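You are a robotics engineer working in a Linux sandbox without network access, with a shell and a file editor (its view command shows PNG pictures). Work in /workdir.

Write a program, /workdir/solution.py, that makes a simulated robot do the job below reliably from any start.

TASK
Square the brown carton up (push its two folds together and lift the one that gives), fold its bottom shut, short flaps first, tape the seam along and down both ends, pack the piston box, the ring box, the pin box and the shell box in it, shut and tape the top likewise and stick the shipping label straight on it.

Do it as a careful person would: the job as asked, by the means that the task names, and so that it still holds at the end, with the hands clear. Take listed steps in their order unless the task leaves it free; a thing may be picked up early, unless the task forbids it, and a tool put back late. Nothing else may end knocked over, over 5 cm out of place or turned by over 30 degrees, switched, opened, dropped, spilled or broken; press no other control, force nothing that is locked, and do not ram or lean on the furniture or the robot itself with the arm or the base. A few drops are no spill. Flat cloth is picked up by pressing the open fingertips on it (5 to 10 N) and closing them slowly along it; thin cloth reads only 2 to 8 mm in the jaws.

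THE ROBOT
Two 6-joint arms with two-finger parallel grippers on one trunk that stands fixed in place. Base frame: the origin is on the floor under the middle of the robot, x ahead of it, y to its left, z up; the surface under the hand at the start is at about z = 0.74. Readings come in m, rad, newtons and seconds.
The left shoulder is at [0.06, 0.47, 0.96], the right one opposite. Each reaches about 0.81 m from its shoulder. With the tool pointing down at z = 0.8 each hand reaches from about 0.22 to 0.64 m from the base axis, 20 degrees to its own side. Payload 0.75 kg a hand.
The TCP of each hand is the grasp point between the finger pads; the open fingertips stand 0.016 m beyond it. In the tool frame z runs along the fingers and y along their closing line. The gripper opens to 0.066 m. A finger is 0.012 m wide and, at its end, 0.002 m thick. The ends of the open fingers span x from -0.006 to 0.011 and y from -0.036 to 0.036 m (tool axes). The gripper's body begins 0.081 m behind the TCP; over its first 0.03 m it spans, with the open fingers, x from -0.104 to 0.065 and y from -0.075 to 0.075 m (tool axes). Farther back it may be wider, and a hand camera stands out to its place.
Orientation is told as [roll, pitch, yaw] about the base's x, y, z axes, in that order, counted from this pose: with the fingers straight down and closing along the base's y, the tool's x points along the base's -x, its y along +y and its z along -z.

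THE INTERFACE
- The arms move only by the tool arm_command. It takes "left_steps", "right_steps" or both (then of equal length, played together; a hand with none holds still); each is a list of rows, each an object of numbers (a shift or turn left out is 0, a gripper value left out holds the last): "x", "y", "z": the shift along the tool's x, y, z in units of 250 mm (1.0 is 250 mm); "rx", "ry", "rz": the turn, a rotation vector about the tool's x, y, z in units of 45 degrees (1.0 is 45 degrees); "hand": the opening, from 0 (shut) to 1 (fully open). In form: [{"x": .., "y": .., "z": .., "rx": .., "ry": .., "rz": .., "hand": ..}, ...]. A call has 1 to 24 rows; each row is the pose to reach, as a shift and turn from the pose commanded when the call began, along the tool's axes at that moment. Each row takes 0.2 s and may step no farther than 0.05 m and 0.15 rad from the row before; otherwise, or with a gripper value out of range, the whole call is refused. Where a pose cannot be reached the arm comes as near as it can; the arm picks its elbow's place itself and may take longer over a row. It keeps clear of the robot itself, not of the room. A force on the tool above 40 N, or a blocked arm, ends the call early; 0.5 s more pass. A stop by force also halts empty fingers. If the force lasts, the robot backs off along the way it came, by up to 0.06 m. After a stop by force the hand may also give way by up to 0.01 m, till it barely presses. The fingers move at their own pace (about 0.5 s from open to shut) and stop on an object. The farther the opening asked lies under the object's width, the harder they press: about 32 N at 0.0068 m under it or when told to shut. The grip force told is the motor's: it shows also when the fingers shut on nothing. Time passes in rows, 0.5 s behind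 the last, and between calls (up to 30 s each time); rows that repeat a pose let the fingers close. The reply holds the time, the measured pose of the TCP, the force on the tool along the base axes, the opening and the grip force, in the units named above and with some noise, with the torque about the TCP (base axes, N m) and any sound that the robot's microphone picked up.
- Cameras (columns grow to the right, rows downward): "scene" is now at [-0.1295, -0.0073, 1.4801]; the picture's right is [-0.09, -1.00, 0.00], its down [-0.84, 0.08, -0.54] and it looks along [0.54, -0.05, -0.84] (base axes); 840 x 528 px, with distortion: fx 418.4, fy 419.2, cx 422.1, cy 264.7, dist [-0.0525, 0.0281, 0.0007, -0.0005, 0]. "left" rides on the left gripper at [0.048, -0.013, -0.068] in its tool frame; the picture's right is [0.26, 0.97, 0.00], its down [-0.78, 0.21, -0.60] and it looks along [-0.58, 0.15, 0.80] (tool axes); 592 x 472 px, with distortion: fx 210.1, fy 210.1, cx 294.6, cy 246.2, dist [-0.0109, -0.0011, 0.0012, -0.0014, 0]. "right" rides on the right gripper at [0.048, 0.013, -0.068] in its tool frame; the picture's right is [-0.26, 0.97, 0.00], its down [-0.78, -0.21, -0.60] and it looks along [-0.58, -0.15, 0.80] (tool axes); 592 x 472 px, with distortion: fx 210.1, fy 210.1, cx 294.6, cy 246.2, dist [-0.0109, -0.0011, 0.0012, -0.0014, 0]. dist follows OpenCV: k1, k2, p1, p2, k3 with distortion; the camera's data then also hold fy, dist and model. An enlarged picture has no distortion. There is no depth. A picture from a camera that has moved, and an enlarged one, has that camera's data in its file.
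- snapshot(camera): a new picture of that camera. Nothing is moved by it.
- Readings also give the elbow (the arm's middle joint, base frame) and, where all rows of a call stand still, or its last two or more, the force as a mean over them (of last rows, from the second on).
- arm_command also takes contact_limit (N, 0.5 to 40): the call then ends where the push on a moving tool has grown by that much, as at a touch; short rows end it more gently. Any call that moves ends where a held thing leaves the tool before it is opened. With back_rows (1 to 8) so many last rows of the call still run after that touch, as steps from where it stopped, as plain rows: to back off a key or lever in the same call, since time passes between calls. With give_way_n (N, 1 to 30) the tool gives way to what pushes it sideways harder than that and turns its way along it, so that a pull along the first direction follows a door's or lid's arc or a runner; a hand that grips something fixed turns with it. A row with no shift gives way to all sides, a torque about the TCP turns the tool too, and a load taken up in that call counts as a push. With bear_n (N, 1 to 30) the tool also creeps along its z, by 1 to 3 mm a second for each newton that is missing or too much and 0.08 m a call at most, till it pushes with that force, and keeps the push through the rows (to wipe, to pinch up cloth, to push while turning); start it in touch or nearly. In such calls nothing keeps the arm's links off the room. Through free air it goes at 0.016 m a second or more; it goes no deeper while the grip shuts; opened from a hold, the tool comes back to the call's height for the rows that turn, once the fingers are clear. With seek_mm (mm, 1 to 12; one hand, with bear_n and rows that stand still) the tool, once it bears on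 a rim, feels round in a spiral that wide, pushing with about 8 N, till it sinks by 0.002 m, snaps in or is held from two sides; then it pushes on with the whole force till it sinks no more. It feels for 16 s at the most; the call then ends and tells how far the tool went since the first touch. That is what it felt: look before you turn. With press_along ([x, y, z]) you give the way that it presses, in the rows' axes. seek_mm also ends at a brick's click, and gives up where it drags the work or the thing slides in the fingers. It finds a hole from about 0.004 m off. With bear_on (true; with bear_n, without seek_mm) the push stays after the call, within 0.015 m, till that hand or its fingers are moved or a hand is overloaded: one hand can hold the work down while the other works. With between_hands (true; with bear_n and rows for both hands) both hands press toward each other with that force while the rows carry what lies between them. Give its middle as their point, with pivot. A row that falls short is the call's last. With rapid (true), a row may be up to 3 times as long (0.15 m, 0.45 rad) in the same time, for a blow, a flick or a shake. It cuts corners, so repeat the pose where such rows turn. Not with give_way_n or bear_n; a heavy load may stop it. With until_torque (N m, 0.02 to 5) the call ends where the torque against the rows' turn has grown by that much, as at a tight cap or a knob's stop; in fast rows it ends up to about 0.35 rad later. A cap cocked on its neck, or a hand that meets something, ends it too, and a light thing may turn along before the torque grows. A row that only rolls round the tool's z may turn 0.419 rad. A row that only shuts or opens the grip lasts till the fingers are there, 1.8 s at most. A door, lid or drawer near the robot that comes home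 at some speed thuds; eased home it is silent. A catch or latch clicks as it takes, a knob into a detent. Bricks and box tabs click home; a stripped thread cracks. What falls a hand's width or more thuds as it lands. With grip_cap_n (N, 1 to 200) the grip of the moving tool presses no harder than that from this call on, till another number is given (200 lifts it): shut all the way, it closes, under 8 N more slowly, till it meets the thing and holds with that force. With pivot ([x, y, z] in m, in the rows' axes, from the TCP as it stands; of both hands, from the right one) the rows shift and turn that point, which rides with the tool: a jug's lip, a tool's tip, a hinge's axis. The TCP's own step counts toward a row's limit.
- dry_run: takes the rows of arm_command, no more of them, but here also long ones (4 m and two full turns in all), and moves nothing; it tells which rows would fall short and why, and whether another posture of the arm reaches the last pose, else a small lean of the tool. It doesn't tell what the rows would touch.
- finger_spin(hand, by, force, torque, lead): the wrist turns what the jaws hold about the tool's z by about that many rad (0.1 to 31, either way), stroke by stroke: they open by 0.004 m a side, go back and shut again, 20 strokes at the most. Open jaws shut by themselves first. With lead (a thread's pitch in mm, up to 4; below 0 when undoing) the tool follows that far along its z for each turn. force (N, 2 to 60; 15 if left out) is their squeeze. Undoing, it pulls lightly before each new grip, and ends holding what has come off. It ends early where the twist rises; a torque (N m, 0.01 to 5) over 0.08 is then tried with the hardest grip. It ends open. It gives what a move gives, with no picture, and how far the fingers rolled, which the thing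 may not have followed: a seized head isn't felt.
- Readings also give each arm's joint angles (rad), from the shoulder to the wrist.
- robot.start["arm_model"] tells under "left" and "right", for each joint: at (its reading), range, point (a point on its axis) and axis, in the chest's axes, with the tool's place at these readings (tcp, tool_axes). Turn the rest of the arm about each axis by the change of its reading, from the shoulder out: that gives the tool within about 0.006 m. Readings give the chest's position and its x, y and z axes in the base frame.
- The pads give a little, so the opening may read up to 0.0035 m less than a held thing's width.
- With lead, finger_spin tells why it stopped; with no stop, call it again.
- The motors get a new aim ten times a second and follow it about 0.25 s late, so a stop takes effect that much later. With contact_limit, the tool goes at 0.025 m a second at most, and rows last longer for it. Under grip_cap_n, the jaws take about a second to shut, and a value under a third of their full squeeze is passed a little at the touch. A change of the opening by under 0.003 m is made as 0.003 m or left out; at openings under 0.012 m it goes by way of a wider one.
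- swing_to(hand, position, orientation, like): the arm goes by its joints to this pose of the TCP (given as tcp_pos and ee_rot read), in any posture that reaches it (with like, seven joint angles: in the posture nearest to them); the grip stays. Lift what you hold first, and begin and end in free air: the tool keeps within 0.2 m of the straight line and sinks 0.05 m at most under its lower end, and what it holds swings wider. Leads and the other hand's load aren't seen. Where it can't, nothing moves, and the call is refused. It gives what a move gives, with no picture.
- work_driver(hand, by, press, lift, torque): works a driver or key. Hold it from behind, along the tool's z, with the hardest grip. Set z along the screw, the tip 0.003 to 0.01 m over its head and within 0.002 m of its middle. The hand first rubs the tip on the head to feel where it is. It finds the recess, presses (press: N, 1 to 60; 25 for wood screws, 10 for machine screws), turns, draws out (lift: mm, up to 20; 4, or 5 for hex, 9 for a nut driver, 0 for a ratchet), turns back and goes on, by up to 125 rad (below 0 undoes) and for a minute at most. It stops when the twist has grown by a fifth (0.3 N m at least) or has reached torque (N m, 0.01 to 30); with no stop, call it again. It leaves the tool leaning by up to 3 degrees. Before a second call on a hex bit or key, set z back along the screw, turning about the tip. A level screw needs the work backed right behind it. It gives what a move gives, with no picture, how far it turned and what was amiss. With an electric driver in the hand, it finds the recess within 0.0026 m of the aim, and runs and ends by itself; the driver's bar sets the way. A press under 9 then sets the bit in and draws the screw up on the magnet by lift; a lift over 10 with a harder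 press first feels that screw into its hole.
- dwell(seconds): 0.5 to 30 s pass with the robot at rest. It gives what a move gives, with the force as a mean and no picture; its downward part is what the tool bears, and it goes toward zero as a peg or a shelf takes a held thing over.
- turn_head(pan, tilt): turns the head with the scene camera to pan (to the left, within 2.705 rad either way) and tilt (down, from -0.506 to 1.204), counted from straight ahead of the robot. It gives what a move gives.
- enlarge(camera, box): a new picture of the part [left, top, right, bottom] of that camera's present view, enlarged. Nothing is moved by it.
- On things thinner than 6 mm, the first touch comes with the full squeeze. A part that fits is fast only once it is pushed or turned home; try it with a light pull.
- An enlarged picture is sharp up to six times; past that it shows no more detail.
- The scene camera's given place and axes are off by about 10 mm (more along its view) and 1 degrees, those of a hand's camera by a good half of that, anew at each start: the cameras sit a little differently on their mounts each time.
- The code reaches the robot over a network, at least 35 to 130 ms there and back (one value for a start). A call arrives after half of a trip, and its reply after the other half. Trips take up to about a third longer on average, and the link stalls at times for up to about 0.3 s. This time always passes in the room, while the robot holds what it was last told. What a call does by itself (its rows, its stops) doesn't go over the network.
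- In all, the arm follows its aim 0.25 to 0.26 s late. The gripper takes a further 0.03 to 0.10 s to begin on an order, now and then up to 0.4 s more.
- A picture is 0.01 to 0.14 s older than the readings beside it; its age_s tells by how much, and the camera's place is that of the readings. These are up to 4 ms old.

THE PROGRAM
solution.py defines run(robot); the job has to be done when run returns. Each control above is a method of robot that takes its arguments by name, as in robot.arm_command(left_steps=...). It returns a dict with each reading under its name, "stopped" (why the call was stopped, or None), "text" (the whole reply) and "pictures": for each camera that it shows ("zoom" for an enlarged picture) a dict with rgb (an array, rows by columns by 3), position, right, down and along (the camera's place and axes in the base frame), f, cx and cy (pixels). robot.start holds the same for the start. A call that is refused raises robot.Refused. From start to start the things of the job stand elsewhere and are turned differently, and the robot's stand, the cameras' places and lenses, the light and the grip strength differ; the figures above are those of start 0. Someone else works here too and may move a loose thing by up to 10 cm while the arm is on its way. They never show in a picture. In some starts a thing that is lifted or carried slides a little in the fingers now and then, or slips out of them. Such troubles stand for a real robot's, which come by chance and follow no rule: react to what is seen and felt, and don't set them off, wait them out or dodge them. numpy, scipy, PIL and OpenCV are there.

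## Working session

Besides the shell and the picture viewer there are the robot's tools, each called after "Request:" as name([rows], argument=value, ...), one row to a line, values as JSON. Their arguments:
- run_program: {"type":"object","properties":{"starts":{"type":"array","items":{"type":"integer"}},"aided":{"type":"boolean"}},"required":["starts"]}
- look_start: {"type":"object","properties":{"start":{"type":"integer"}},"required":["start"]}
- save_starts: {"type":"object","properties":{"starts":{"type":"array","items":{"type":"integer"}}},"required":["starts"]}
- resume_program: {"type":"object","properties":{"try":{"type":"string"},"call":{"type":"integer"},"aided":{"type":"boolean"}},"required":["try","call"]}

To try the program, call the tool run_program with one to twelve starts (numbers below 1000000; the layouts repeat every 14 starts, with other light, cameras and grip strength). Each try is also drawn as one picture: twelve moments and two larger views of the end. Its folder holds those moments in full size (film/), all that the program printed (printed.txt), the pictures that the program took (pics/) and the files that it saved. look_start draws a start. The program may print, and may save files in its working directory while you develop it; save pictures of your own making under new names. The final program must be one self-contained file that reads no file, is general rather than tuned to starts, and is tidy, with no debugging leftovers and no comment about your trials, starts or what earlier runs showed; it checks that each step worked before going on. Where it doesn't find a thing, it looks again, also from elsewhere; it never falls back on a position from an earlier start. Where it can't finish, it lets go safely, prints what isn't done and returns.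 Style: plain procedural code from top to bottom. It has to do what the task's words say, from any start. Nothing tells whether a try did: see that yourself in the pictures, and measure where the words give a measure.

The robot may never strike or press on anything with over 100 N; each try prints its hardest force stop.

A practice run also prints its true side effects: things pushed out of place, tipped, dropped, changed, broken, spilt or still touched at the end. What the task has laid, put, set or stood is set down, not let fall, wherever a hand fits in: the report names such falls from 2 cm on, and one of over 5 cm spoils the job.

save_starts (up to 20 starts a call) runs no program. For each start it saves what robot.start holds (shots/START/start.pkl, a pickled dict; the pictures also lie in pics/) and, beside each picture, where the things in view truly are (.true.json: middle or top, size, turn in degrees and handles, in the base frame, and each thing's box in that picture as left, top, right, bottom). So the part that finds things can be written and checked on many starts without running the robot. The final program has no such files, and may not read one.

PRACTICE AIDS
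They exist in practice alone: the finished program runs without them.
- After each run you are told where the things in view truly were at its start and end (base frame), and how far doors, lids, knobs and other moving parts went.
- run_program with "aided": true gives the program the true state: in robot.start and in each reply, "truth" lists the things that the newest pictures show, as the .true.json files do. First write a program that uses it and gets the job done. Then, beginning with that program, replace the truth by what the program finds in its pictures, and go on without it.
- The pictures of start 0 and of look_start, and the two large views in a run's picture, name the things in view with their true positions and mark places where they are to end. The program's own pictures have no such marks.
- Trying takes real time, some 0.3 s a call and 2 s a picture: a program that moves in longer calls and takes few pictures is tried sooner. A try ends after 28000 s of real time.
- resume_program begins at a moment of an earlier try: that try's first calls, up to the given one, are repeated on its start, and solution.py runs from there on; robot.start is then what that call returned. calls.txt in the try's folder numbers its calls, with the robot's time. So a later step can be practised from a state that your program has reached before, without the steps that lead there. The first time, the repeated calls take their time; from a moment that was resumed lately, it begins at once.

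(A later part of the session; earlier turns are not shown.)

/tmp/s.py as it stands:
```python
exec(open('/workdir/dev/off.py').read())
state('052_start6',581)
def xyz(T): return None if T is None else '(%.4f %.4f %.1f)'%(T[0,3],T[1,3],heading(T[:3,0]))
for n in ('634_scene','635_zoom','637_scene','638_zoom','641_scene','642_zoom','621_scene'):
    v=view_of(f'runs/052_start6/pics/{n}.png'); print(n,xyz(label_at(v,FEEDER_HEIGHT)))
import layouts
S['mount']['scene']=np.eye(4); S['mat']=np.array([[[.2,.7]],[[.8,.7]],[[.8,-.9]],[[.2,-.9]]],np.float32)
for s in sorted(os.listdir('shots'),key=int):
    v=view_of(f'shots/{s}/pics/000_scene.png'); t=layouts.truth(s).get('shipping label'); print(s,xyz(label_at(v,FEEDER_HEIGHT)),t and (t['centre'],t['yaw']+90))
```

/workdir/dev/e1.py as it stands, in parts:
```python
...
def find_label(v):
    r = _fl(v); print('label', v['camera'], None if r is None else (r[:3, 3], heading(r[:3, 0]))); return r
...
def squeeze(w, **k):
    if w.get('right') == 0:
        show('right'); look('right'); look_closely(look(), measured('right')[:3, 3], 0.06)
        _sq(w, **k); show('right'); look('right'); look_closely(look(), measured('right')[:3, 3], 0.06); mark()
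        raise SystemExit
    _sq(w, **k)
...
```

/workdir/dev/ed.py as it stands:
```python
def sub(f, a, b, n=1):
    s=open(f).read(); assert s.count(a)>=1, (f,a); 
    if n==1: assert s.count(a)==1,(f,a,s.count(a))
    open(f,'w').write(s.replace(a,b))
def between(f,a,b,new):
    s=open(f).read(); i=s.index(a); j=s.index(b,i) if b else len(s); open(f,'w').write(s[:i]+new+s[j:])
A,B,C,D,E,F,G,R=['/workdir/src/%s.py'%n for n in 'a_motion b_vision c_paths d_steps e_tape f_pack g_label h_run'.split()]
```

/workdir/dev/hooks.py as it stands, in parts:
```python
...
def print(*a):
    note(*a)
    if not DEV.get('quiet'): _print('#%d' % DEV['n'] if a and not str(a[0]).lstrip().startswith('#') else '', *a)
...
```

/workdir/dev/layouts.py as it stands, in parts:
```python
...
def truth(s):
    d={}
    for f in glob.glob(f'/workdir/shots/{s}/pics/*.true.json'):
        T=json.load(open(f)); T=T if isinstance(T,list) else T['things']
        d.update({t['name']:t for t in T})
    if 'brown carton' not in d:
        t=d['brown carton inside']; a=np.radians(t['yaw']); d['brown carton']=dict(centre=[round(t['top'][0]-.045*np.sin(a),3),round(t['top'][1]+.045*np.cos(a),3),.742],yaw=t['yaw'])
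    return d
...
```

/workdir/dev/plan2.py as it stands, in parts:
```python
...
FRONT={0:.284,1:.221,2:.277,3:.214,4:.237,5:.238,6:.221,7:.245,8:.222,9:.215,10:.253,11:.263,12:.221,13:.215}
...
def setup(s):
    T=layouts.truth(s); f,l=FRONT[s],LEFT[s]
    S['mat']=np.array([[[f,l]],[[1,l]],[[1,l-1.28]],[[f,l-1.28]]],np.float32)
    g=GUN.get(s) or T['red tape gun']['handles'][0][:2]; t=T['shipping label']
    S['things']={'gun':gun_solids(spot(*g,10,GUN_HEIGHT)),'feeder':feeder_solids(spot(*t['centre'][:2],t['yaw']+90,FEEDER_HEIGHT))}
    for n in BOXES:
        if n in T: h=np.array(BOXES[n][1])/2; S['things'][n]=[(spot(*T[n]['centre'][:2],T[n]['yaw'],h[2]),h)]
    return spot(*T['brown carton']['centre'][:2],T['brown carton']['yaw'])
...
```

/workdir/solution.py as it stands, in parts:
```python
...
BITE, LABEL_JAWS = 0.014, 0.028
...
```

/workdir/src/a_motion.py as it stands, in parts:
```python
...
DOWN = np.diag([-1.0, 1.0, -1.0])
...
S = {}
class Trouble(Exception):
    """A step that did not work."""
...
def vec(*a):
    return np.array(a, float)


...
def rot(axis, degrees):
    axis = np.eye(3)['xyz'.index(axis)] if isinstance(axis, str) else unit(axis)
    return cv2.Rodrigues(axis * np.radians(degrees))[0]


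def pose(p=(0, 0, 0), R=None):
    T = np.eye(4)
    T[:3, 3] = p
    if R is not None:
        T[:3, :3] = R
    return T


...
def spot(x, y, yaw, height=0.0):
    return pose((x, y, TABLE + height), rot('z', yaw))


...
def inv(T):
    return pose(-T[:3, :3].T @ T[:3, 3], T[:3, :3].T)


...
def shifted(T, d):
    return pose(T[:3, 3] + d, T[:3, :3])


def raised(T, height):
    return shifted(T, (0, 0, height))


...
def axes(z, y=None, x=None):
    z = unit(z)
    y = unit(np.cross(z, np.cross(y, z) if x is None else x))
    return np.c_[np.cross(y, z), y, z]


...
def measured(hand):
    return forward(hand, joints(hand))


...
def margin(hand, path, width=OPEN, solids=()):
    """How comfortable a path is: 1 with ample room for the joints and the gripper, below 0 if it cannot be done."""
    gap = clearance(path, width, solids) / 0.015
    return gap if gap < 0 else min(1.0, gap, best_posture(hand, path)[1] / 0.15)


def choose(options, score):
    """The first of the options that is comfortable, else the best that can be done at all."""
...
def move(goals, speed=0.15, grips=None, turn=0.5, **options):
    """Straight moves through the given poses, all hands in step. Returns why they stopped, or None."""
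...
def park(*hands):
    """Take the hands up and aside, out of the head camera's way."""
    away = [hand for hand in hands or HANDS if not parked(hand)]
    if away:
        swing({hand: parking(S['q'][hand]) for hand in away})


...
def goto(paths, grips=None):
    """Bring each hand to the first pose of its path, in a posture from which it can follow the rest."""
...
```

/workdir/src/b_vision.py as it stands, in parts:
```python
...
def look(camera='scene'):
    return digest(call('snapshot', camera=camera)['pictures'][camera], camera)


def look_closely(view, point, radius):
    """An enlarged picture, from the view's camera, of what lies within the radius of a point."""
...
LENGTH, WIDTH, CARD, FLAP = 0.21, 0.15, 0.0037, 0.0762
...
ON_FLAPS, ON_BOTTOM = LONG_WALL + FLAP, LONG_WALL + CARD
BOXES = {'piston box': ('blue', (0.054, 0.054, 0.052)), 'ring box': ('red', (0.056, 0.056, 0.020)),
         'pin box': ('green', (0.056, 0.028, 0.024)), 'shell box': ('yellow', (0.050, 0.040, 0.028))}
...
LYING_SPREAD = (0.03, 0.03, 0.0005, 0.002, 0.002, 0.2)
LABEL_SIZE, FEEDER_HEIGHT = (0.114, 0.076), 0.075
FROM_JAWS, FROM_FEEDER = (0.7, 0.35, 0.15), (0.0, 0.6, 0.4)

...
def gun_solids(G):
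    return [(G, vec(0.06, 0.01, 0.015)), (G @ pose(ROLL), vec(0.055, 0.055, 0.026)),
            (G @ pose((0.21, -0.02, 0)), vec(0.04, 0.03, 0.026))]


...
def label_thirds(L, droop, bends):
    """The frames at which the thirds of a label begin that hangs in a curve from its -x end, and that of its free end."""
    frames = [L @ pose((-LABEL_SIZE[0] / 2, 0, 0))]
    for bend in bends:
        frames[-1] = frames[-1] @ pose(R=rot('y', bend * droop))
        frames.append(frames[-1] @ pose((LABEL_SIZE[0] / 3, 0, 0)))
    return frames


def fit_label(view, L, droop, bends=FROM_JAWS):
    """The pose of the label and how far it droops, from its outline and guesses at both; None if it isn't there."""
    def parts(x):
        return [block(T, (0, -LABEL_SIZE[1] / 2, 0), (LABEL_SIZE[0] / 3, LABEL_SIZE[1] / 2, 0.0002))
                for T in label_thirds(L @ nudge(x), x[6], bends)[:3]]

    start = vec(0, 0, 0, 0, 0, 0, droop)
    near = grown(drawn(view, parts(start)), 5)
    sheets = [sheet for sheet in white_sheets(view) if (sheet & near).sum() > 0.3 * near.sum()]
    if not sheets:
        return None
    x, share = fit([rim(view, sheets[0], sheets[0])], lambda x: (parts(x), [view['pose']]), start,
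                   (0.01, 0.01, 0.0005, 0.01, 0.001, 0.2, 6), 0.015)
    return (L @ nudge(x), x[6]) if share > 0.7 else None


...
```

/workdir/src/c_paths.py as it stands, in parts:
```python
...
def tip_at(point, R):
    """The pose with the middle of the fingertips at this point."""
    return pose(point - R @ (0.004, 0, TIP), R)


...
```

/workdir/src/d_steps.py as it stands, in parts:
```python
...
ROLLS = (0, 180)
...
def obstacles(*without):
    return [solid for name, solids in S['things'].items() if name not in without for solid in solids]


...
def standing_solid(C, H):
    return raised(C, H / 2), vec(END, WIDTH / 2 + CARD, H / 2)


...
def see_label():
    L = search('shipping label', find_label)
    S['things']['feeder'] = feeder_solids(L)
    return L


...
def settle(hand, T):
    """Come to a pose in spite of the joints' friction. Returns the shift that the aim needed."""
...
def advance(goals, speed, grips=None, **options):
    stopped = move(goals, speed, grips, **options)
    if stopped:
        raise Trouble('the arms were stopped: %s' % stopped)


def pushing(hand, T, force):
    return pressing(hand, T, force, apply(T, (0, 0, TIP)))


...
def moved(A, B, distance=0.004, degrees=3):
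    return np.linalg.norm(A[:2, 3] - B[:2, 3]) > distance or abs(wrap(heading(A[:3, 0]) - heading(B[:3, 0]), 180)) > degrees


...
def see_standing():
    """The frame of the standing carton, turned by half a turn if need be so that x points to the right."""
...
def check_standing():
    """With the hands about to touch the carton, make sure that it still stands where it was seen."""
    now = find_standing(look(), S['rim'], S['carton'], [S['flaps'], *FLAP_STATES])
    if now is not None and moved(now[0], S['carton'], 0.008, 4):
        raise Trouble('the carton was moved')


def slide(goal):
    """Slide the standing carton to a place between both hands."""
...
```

```bash
cd /workdir && cat > src/g_label.py <<'E'


# ---------------------------------------------------------------- the label

LABEL_JAWS, LAYING_TILT, LABEL_DROOP = 0.028, 25, 38


def label_hold(tilt, skew, roll):
    """The tool in the label's frame: one finger over its overhanging end and one under it."""
    R = rot('y', tilt) @ rot('z', skew) @ axes((1, 0, 0), y=(0, 0, 1)) @ rot('z', roll)
    return tip_at(vec(BITE - LABEL_SIZE[0] / 2, 0, 0), R)


def drawing_path(L, tilt, skew, roll):
    """Over the feeder to look, down before it, in to the label's end, and back and up with it."""
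    return [L @ shifted(label_hold(55, skew, roll), (-0.03, 0, 0.085))] + [
        L @ shifted(label_hold(tilt, skew, roll), (x, 0, z))
        for x, z in ((-0.04, 0.002), (0, 0.002), (-0.015, 0.012), (-0.035, 0.05), (-0.07, 0.15))]


def label_place(C, skew):
    """Where the label belongs: along the top flap that leaves the hand more room, with its x toward the left hand."""
    return C @ pose((0, -0.033 if skew < 0 else 0.033, ON_BOTTOM + CARD), rot('z', 180))


def laying_path(place, hold, droop=LABEL_DROOP):
    """The hanging end of the label touches down first; the hand then sinks and draws back so that it lies flat."""
    drop = -label_thirds(np.eye(4), droop, FROM_JAWS)[-1][2, 3]
    return [place @ shifted(hold, (0.1 - np.sqrt(0.1 ** 2 - min(z, drop) ** 2), 0, z))
            for z in (0.14, drop + 0.018, *np.linspace(drop - 0.003, 0.012, 5))]


def smoother(place, x, z, roll):
    """The left fingertips over the label's middle line."""
    return place @ tip_at(vec(x, 0, z + 0.003), rot('y', 40) @ rot('z', roll) @ DOWN)


def take_label():
    """Pinch the end of the label that stands out of the feeder and draw it off."""
    C, L = slide(S['packing']), see_label()
    solids = obstacles() + [standing_solid(C, ON_BOTTOM)]
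    options = itertools.product((12, 17, 22), (0, -20, 20, -35, 35, -45, -55, 45), ROLLS)
    tilt, skew, roll = choose(options, lambda option: min(
        margin('right', drawing_path(L, *option), LABEL_JAWS, solids) / 0.4,
        margin('right', laying_path(label_place(C, option[1]), label_hold(LAYING_TILT, *option[1:])), 0, solids) / 0.25))
    goto({'right': drawing_path(L, tilt, skew, roll)}, {'right': LABEL_JAWS})
    now = find_label(look('right'))
    if now is None or moved(now, L, 0.02, 8):
        raise Trouble('the label is no longer where it was')
    path = drawing_path(now, tilt, skew, roll)
    advance({'right': path[1]}, 0.08)
    advance({'right': shifted(path[2], settle('right', path[1]))}, 0.04)
    settle('right', path[2])
    squeeze({'right': 0})
    S['label skew'], S['label hold'] = skew, label_hold(LAYING_TILT, skew, roll)
    advance({'right': path[3:]}, 0.05)


def dab(place, spots, roll):
    """Press the label down at each of these spots along it, and keep pressing at the last."""
    for x in spots:
        advance({'left': [raised(measured('left'), 0.008), smoother(place, x, 0.01, roll), smoother(place, x, 0.002, roll),
                          pushing('left', smoother(place, x, 0, roll), vec(0, 0, -5))]}, 0.05)


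def lay_label():
    """See how the label hangs in the jaws, lay it on the carton and press it down while the jaws let go."""
    if S['label hold'] is None:
        take_label()
    place, hold = label_place(see_standing(), S['label skew']), S['label hold']
    roll = choose(ROLLS, lambda roll: margin('left', [smoother(place, x, 0, roll) for x in (0.05, -0.05)], 0))
    goto({'right': laying_path(place, hold)})
    check_standing()
    advance({'right': laying_path(place, hold)[1]}, 0.06)
    L = measured('right') @ inv(hold)
    seen = fit_label(look_closely(look(), L[:3, 3], 0.11), L, LABEL_DROOP)
    if seen is None:
        S['label hold'] = None
        raise Trouble('the label is not in the hand')
    hold = inv(seen[0]) @ measured('right')
    path = laying_path(place, hold, seen[1])
    advance({'right': path[1]}, 0.03)
    shift = settle('right', path[1])
    advance({'right': [shifted(T, shift) for T in path[2:]]}, 0.03)
    goto({'left': [smoother(place, x, z, roll) for x, z in ((0.048, 0.06), (0.048, 0), (-0.048, 0))]}, {'left': 0})
    dab(place, (0.048, 0.029, 0.01), roll)
    squeeze({'right': 0.012})
    S['label hold'] = None
    move({'right': [place @ shifted(hold, (x, 0, z)) for x, z in ((-0.012, 0.012), (-0.035, 0.014), (-0.07, 0.06))]}, 0.03)
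    park('right')
    dab(place, (-0.01, -0.029, -0.048), roll)
    advance({'left': smoother(place, -0.048, 0.06, roll)}, 0.06)
    park()


def check_label():
    place = label_place(see_standing(), S['label skew'])
    seen = fit_label(look_closely(look(), place[:3, 3], 0.11), place, 0)
    if seen is None or moved(seen[0], place, 0.02, 5) or abs(seen[1]) > 6:
        raise Trouble('the label does not lie flat and straight on the carton')
E
cat > /tmp/ed6.py <<'E'
exec(open('/workdir/dev/ed.py').read())
sub(B,"LABEL_SIZE, FEEDER_HEIGHT = (0.114, 0.076), 0.075\nFROM_JAWS, FROM_FEEDER = (0.7, 0.35, 0.15), (0.0, 0.6, 0.4)","LABEL_SIZE, BITE, FEEDER_HEIGHT = (0.114, 0.076), 0.015, 0.075\nFROM_JAWS, FROM_FEEDER = (0.75, 0.27, 0.1), (0.0, 0.6, 0.4)")
between(B,"    frames = [L @ pose((-LABEL_SIZE[0] / 2, 0, 0))]","def fit_label",'''    frames = [L @ pose((BITE - LABEL_SIZE[0] / 2, 0, 0), rot('y', bends[0] * droop)) @ pose((-BITE, 0, 0))]
    for bend in (*bends[1:], 0):
        frames.append(frames[-1] @ pose((LABEL_SIZE[0] / 3, 0, 0), rot('y', bend * droop)))
    return frames


''')
E
python3 /tmp/ed6.py; cat > dev/plan4.py <<'E'
"""offline: label grips in all layouts"""
src=open('/workdir/dev/plan2.py').read().split("if __name__")[0]; exec(src)
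for s in map(int,sys.argv[1:] or range(14)):
  out=[]
  for dx,dy,a in ((0,0,0),(0.008,0.008,5),(-0.008,0.008,-5),(0.0,0.015,10)):
    setup(s); t=layouts.truth(s)['shipping label']; L=spot(*t['centre'][:2],t['yaw']+90,FEEDER_HEIGHT)
    for n in BOXES: S['things'].pop(n,None)
    S['things']['gun']=gun_solids(shifted(S['things']['gun'][0][0],(dx,dy,0))@pose((0.038,0,0),rot('z',a))@pose((-0.038,0,0)))
    C=spot(max(0.38,FRONT[s]+0.1),0.02,-90); solids=obstacles()+[standing_solid(C,ON_BOTTOM)]
    sc=lambda option: (margin('right', drawing_path(L, *option), LABEL_JAWS, solids) / 0.4,
        margin('right', laying_path(label_place(C, option[1]), label_hold(LAYING_TILT, *option[1:])), 0, solids) / 0.25)
    try:
        o=choose(itertools.product((12, 17, 22), (0, -20, 20, -35, 35, -45, -55, 45), ROLLS),lambda o:min(sc(o))); out.append('%s %.1f %.1f'%(o,*sc(o)))
    except Trouble: out.append('NONE')
  print(s,' | '.join(out))
print(label_thirds(np.eye(4),38,FROM_JAWS)[-1][:3,3])
E
python3 dev/plan4.py
```

```text
0 (22, -45, 0) 0.6 1.8 | (22, -55, 0) 0.5 1.3 | (22, -35, 180) 0.6 2.4 | (12, -55, 180) 0.4 0.2
1 (22, -20, 0) 0.8 3.5 | (22, -20, 0) 0.8 3.5 | (22, -20, 0) 0.8 3.5 | (22, -35, 0) 0.6 2.7
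2 (22, 0, 0) 1.0 3.7 | (22, 0, 0) 1.0 3.7 | (22, 0, 0) 1.0 3.7 | (22, 0, 0) 1.0 3.7
3 (22, 0, 180) 1.0 3.7 | (22, 0, 180) 1.0 3.7 | (22, 0, 180) 1.0 3.7 | (22, 0, 180) 1.0 3.7
4 (22, 0, 0) 1.0 3.7 | (22, 0, 0) 1.0 3.7 | (22, 0, 0) 1.0 3.7 | (22, 0, 0) 1.0 3.7
5 (22, 0, 180) 0.9 3.7 | (22, 0, 180) 0.9 3.7 | (22, 0, 180) 0.9 3.7 | (22, 0, 180) 0.9 3.7
6 (22, -20, 0) 0.8 3.5 | (22, -20, 0) 0.8 3.5 | (22, -20, 0) 0.8 3.5 | (22, -20, 0) 0.8 3.5
7 (22, -20, 0) 0.8 3.5 | (22, -20, 0) 0.8 3.5 | (22, -20, 0) 0.8 3.5 | (22, -20, 0) 0.8 3.5
8 (22, 0, 0) 1.0 3.7 | (22, 0, 0) 1.0 3.7 | (22, 0, 0) 1.0 3.7 | (22, 0, 0) 1.0 3.7
9 (22, -35, 0) 0.6 2.7 | (22, -45, 0) 0.6 1.8 | (22, -35, 0) 0.6 2.7 | (22, -35, 0) 0.6 2.7
10 (22, 0, 0) 1.0 3.7 | (22, 0, 0) 1.0 3.7 | (22, 0, 0) 1.0 3.7 | (22, 0, 0) 1.0 3.7
11 (22, 0, 0) 1.0 3.7 | (22, 0, 0) 1.0 3.7 | (22, 0, 0) 1.0 3.7 | (22, -20, 0) 0.8 3.5
12 (22, -20, 0) 0.8 3.5 | (22, -20, 0) 0.8 3.5 | (22, -20, 0) 0.8 3.5 | (22, -35, 0) 0.6 2.7
13 (22, 0, 0) 1.0 3.7 | (22, 0, 0) 1.0 3.7 | (22, 0, 0) 1.0 3.7 | (22, -20, 0) 0.8 3.5
[ 0.036  0.    -0.06 ]
```

```bash
cd /workdir && ls src dev && wc -l src/*.py && cat src/g_label.py
```

```text
dev:
cam.py
cartons.py
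chk.py
core.py
devtools.py
e0.py
e1.py
e2.py
ed.py
errfit.py
fl.py
fric.py
gunlog.py
guns.py
h1.py
handboxes.py
hooks.py
labelgrips.py
labels.py
last.sh
layouts.py
lg.py
mock.py
mont.py
off.py
plan.py
plan2.py
plan3.py
plan4.py
slots.py
stiff.py
t1.py
t2.py
t3.py
v0.py
v1.py
v2.py
x.sh

src:
a_motion.py
b_vision.py
c_paths.py
d_steps.py
e_tape.py
f_pack.py
g_label.py
h_run.py
  397 src/a_motion.py
  599 src/b_vision.py
  145 src/c_paths.py
  485 src/d_steps.py
  243 src/e_tape.py
  107 src/f_pack.py
  100 src/g_label.py
   41 src/h_run.py
 2117 total


# ---------------------------------------------------------------- the label

LABEL_JAWS, LAYING_TILT, LABEL_DROOP = 0.028, 25, 38


def label_hold(tilt, skew, roll):
    """The tool in the label's frame: one finger over its overhanging end and one under it."""
    R = rot('y', tilt) @ rot('z', skew) @ axes((1, 0, 0), y=(0, 0, 1)) @ rot('z', roll)
    return tip_at(vec(BITE - LABEL_SIZE[0] / 2, 0, 0), R)


def drawing_path(L, tilt, skew, roll):
    """Over the feeder to look, down before it, in to the label's end, and back and up with it."""
    return [L @ shifted(label_hold(55, skew, roll), (-0.03, 0, 0.085))] + [
        L @ shifted(label_hold(tilt, skew, roll), (x, 0, z))
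        for x, z in ((-0.04, 0.002), (0, 0.002), (-0.015, 0.012), (-0.035, 0.05), (-0.07, 0.15))]


def label_place(C, skew):
    """Where the label belongs: along the top flap that leaves the hand more room, with its x toward the left hand."""
    return C @ pose((0, -0.033 if skew < 0 else 0.033, ON_BOTTOM + CARD), rot('z', 180))


def laying_path(place, hold, droop=LABEL_DROOP):
    """The hanging end of the label touches down first; the hand then sinks and draws back so that it lies flat."""
    drop = -label_thirds(np.eye(4), droop, FROM_JAWS)[-1][2, 3]
    return [place @ shifted(hold, (0.1 - np.sqrt(0.1 ** 2 - min(z, drop) ** 2), 0, z))
            for z in (0.14, drop + 0.018, *np.linspace(drop - 0.003, 0.012, 5))]


def smoother(place, x, z, roll):
    """The left fingertips over the label's middle line."""
    return place @ tip_at(vec(x, 0, z + 0.003), rot('y', 40) @ rot('z', roll) @ DOWN)


def take_label():
    """Pinch the end of the label that stands out of the feeder and draw it off."""
    C, L = slide(S['packing']), see_label()
    solids = obstacles() + [standing_solid(C, ON_BOTTOM)]
    options = itertools.product((12, 17, 22), (0, -20, 20, -35, 35, -45, -55, 45), ROLLS)
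    tilt, skew, roll = choose(options, lambda option: min(
        margin('right', drawing_path(L, *option), LABEL_JAWS, solids) / 0.4,
        margin('right', laying_path(label_place(C, option[1]), label_hold(LAYING_TILT, *option[1:])), 0, solids) / 0.25))
    goto({'right': drawing_path(L, tilt, skew, roll)}, {'right': LABEL_JAWS})
    now = find_label(look('right'))
    if now is None or moved(now, L, 0.02, 8):
        raise Trouble('the label is no longer where it was')
    path = drawing_path(now, tilt, skew, roll)
    advance({'right': path[1]}, 0.08)
    advance({'right': shifted(path[2], settle('right', path[1]))}, 0.04)
    settle('right', path[2])
    squeeze({'right': 0})
    S['label skew'], S['label hold'] = skew, label_hold(LAYING_TILT, skew, roll)
    advance({'right': path[3:]}, 0.05)


def dab(place, spots, roll):
    """Press the label down at each of these spots along it, and keep pressing at the last."""
    for x in spots:
        advance({'left': [raised(measured('left'), 0.008), smoother(place, x, 0.01, roll), smoother(place, x, 0.002, roll),
                          pushing('left', smoother(place, x, 0, roll), vec(0, 0, -5))]}, 0.05)


def lay_label():
    """See how the label hangs in the jaws, lay it on the carton and press it down while the jaws let go."""
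    if S['label hold'] is None:
        take_label()
    place, hold = label_place(see_standing(), S['label skew']), S['label hold']
    roll = choose(ROLLS, lambda roll: margin('left', [smoother(place, x, 0, roll) for x in (0.05, -0.05)], 0))
    goto({'right': laying_path(place, hold)})
    check_standing()
    advance({'right': laying_path(place, hold)[1]}, 0.06)
    L = measured('right') @ inv(hold)
    seen = fit_label(look_closely(look(), L[:3, 3], 0.11), L, LABEL_DROOP)
    if seen is None:
        S['label hold'] = None
        raise Trouble('the label is not in the hand')
    hold = inv(seen[0]) @ measured('right')
    path = laying_path(place, hold, seen[1])
    advance({'right': path[1]}, 0.03)
    shift = settle('right', path[1])
    advance({'right': [shifted(T, shift) for T in path[2:]]}, 0.03)
    goto({'left': [smoother(place, x, z, roll) for x, z in ((0.048, 0.06), (0.048, 0), (-0.048, 0))]}, {'left': 0})
    dab(place, (0.048, 0.029, 0.01), roll)
    squeeze({'right': 0.012})
    S['label hold'] = None
    move({'right': [place @ shifted(hold, (x, 0, z)) for x, z in ((-0.012, 0.012), (-0.035, 0.014), (-0.07, 0.06))]}, 0.03)
    park('right')
    dab(place, (-0.01, -0.029, -0.048), roll)
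    advance({'left': smoother(place, -0.048, 0.06, roll)}, 0.06)
    park()


def check_label():
    place = label_place(see_standing(), S['label skew'])
    seen = fit_label(look_closely(look(), place[:3, 3], 0.11), place, 0)
    if seen is None or moved(seen[0], place, 0.02, 5) or abs(seen[1]) > 6:
        raise Trouble('the label does not lie flat and straight on the carton')
```

```bash
cd /workdir && cat dev/plan4.py && cat dev/x.sh && cat dev/hooks.py && cat dev/e0.py dev/e1.py
```

```text
"""offline: label grips in all layouts"""
src=open('/workdir/dev/plan2.py').read().split("if __name__")[0]; exec(src)
for s in map(int,sys.argv[1:] or range(14)):
  out=[]
  for dx,dy,a in ((0,0,0),(0.008,0.008,5),(-0.008,0.008,-5),(0.0,0.015,10)):
    setup(s); t=layouts.truth(s)['shipping label']; L=spot(*t['centre'][:2],t['yaw']+90,FEEDER_HEIGHT)
    for n in BOXES: S['things'].pop(n,None)
    S['things']['gun']=gun_solids(shifted(S['things']['gun'][0][0],(dx,dy,0))@pose((0.038,0,0),rot('z',a))@pose((-0.038,0,0)))
    C=spot(max(0.38,FRONT[s]+0.1),0.02,-90); solids=obstacles()+[standing_solid(C,ON_BOTTOM)]
    sc=lambda option: (margin('right', drawing_path(L, *option), LABEL_JAWS, solids) / 0.4,
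        margin('right', laying_path(label_place(C, option[1]), label_hold(LAYING_TILT, *option[1:])), 0, solids) / 0.25)
    try:
        o=choose(itertools.product((12, 17, 22), (0, -20, 20, -35, 35, -45, -55, 45), ROLLS),lambda o:min(sc(o))); out.append('%s %.1f %.1f'%(o,*sc(o)))
    except Trouble: out.append('NONE')
  print(s,' | '.join(out))
print(label_thirds(np.eye(4),38,FROM_JAWS)[-1][:3,3])
#!/bin/bash
# x.sh exp.py : solution.py = src + hooks + experiment
cd /workdir; cat src/*.py dev/hooks.py "$@" > solution.py; python3 -m py_compile solution.py


# ======== development hooks
import pickle, os, sys, time
np.set_printoptions(precision=3, suppress=True, linewidth=200)
DEV = {'n': 0, 'truth': {}, 'seen': [], 'pics': 0}
KNOWN = {'clock', 'chest position', 'chest axes', 'head pan, tilt'} | {h + '_' + k for h in HANDS for k in ('tcp_pos', 'ee_rot', 'wrist_force', 'wrist_torque', 'opening', 'grasp_force', 'joint angles', 'elbow')}
_call = call
def call(name, **args):
    r = _call(name, **args); DEV['n'] += 1
    if 'truth' in r:
        DEV['seen'] = [t['name'] for t in r['truth']]; DEV['truth'].update({t['name']: t for t in r['truth']})
    with open('log.pkl', 'ab') as f:
        pickle.dump((DEV['n'], name, args, {k: v for k, v in r.items() if k != 'pictures'}, {k: S[k] for k in ('aim', 'q', 'offset', 'mount', 'load')}), f)
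    who = next((f.name for f in __import__('traceback').extract_stack()[-2::-1] if f.name not in ('play', 'move', 'swing', 'goto', 'squeeze', 'advance', 'park', 'call')), '')
    if r.get('stopped'): print('  #%d %s STOPPED: %s' % (DEV['n'], who, r['stopped'][:90]))
    extra = [l for l in r['text'].split('\n') if l.split(':')[0] not in KNOWN and 'allow a turn' not in l and l != 'taken' and 'of its own' not in l and not l.startswith('stop') and 'mean force' not in l]
    if extra: (note if who == 'roll' and 'heard' in extra[0] else print)('  #%d %s: %s' % (DEV['n'], who, ' | '.join(extra)[:230]))
    return r
def mark(tag=''):
    keep = {k: ({a: b for a, b in v.items() if a != 'pictures'} if k == 'now' else v) for k, v in S.items() if k != 'robot'}
    pickle.dump((keep, DEV), open('state_%d.pkl' % DEV['n'], 'wb')); print('MARK', DEV['n'], tag, 't=%.0f' % S['now']['clock'])
def resume(robot, run, n):
    s, d = pickle.load(open('/workdir/runs/%s/state_%d.pkl' % (run, n), 'rb')); S['adrift']=set(); S.update(s); DEV.update(d); S['robot'] = robot
    if 'clock' in robot.start: S['now'] = robot.start
def show(*hands, tag=''):
    for hand in hands or HANDS:
        M = measured(hand); A = S['aim'][hand]; r = S['now']
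        print('#%d %s %s' % (DEV['n'], tag, hand[0]), M[:3, 3], 'lag', np.round((A[:3, 3] - M[:3, 3]) * 1000).astype(int), np.round(np.degrees(M[:3, :3] @ turn_between(M, A))).astype(int), 'F', np.round(r[hand + '_wrist_force']).astype(int), 'o %.1f' % (r[hand + '_opening'] * 1000), 'BRANCH' if np.abs(joints(hand) - S['q'][hand]).max() > 0.5 else '')
def angles(tag=''):
    out = ['%s=%.0f' % (''.join(w[0] for w in n.split()[2:]), DEV['truth'][n]['now']) for n in DEV['seen'] if abs(DEV['truth'][n].get('now', 0)) > 1.5]
    c = DEV['truth'].get('brown carton', {})
    print('#%d %s' % (DEV['n'], tag), ' '.join(sorted(out)), c.get('centre'), c.get('yaw'), c.get('tilt'))
def snap(point=None, radius=0.2, tag=''):
    look() if point is None else look_closely(S.get('head') or look(), np.array(point, float), radius); angles(tag)
def xyz(T): return '(%.3f %.3f %.0f)'%(T[0,3],T[1,3],heading(T[:3,0]))
from scipy.optimize import least_squares
def carton_true():
    t = DEV['truth']['brown carton']; return t
def true_gun(prior):
    t = DEV['truth']['red tape gun']
    def res(v):
        G = prior @ nudge(v); y = np.radians(t['yaw'])
        return np.r_[(G[:3, 3] - t['handles'][0]) / 3e-4, (apply(G, (0.0934, 0.017, 0)) - t['centre']) / 3e-4,
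                     (np.degrees(np.arccos(G[2, 2])) - t.get('tilt', 0)) / 0.3, (G[1, 0] * np.cos(y) - G[0, 0] * np.sin(y)) / 0.004, v[3:] / 0.1]
    return prior @ nudge(least_squares(res, np.zeros(6)).x)
def gun_report(tag=''):
    if 'red tape gun' not in DEV['seen']: return print('#%d %s (gun unseen)' % (DEV['n'], tag))
    B = gun_in_hand(); G = true_gun(B); g = inv(S['carton']) @ G; b = inv(S['carton']) @ B; h = inv(G) @ measured('right'); t = DEV['truth'].get('brown carton', {})
    print('#%d %s roller' % (DEV['n'], tag), np.round(apply(g, ROLLER) * 1000).astype(int), 'believed', np.round(apply(b, ROLLER) * 1000).astype(int), 'phi %.0f side %.0f twist %.0f droop %.0f' % (np.degrees(np.arctan2(g[2, 0], g[0, 0])) % 360, np.degrees(np.arcsin(g[1, 0])), np.degrees(np.arcsin(g[1, 1])), np.degrees(np.arctan2(h[0, 2], -h[2, 2]))), t.get('centre'), t.get('yaw'))
def boxes():
    for n in BOXES:
        t = DEV['truth'].get(n)
        if t: print('   ', n, np.round(apply(inv(S['carton']), t['centre']) * 1000).astype(int), 'yaw %.0f tilt %s' % (wrap(t['yaw'] - heading(S['carton'][:3, 0]), 180), t.get('tilt')), '' if n in DEV['seen'] else '(old)')
def mark(tag=''):
    keep = {k: ({a: b for a, b in v.items() if a != 'pictures'} if k == 'now' else v) for k, v in S.items() if k != 'robot'}
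    if keep.get('held'): keep['held'] = (keep['held'][0], keep['held'][1].__name__, *keep['held'][2:])
    pickle.dump((keep, DEV), open('state_%d.pkl' % DEV['n'], 'wb')); note('MARK', DEV['n'], tag, 't=%.0f' % S['now']['clock'])
def note(*a):
    with open('notes.txt', 'a') as f: _print(*a, file=f)
_print = print
def print(*a):
    note(*a)
    if not DEV.get('quiet'): _print('#%d' % DEV['n'] if a and not str(a[0]).lstrip().startswith('#') else '', *a)
def quietly(f, *a):
    DEV['quiet'] = True
    try: f(*a)
    finally: DEV['quiet'] = False
def resume(robot, run, n):
    s, d = pickle.load(open('/workdir/runs/%s/state_%d.pkl' % (run, n), 'rb')); S.update(s); DEV.update(d); S['robot'] = robot
    if S.get('held'): S['held'] = (S['held'][0], globals()[S['held'][1]], *S['held'][2:])
    if 'clock' in robot.start: S['now'] = robot.start
def go_on(run, n, first, last=99):
    """make run() continue a try at step `first`"""
    global wake
    wake = lambda robot: resume(robot, run, n)
    STEPS[:] = STEPS[first:last]
_persist = persist
ALL = [s[1:] for s in STEPS]
def persist(step, *args):
    top = any(s[1] is step for s in STEPS)
    if top: mark(step.__name__ + ' ' + ' '.join(map(str, args)))
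    r = _persist(step, *args)
    if top and step.__name__ in ('square_up', 'stand_up', 'shut_and_tape', 'turn_over', 'spread_long_flaps') and DEV['truth']: quietly(angles, '=')
    if top and step.__name__ == 'clear_bench': note('plan', xyz(S['opening']), xyz(S['packing']), xyz(S['taping']))
    if top and args == ('shell box',) and DEV['truth']: quietly(boxes)
    return r
_roll = roll
def roll(C, leg, speed=0.04):
    h = _roll(C, leg, speed)
    if len(leg) > 3 and DEV['truth']: quietly(gun_report, 'leg')
    return h
def go_at(run, n, at, first, last=99, **changes):
    """like go_on, but at call `at`, with the state kept at call n"""
    global wake
    def wake(robot):
        resume(robot, run, n); DEV['n'] = at; S.update(changes); halted()
        for hand in HANDS: anchor(hand)
    STEPS[:] = STEPS[first:last]
go_on('058_start12', 606, 14, 15)
_fl = find_label
def find_label(v):
    r = _fl(v); print('label', v['camera'], None if r is None else (r[:3, 3], heading(r[:3, 0]))); return r
_sq = squeeze
def squeeze(w, **k):
    if w.get('right') == 0:
        show('right'); look('right'); look_closely(look(), measured('right')[:3, 3], 0.06)
        _sq(w, **k); show('right'); look('right'); look_closely(look(), measured('right')[:3, 3], 0.06); mark()
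        raise SystemExit
    _sq(w, **k)
def run(robot):
    wake(robot)
    try: take_label()
    except SystemExit: pass
```

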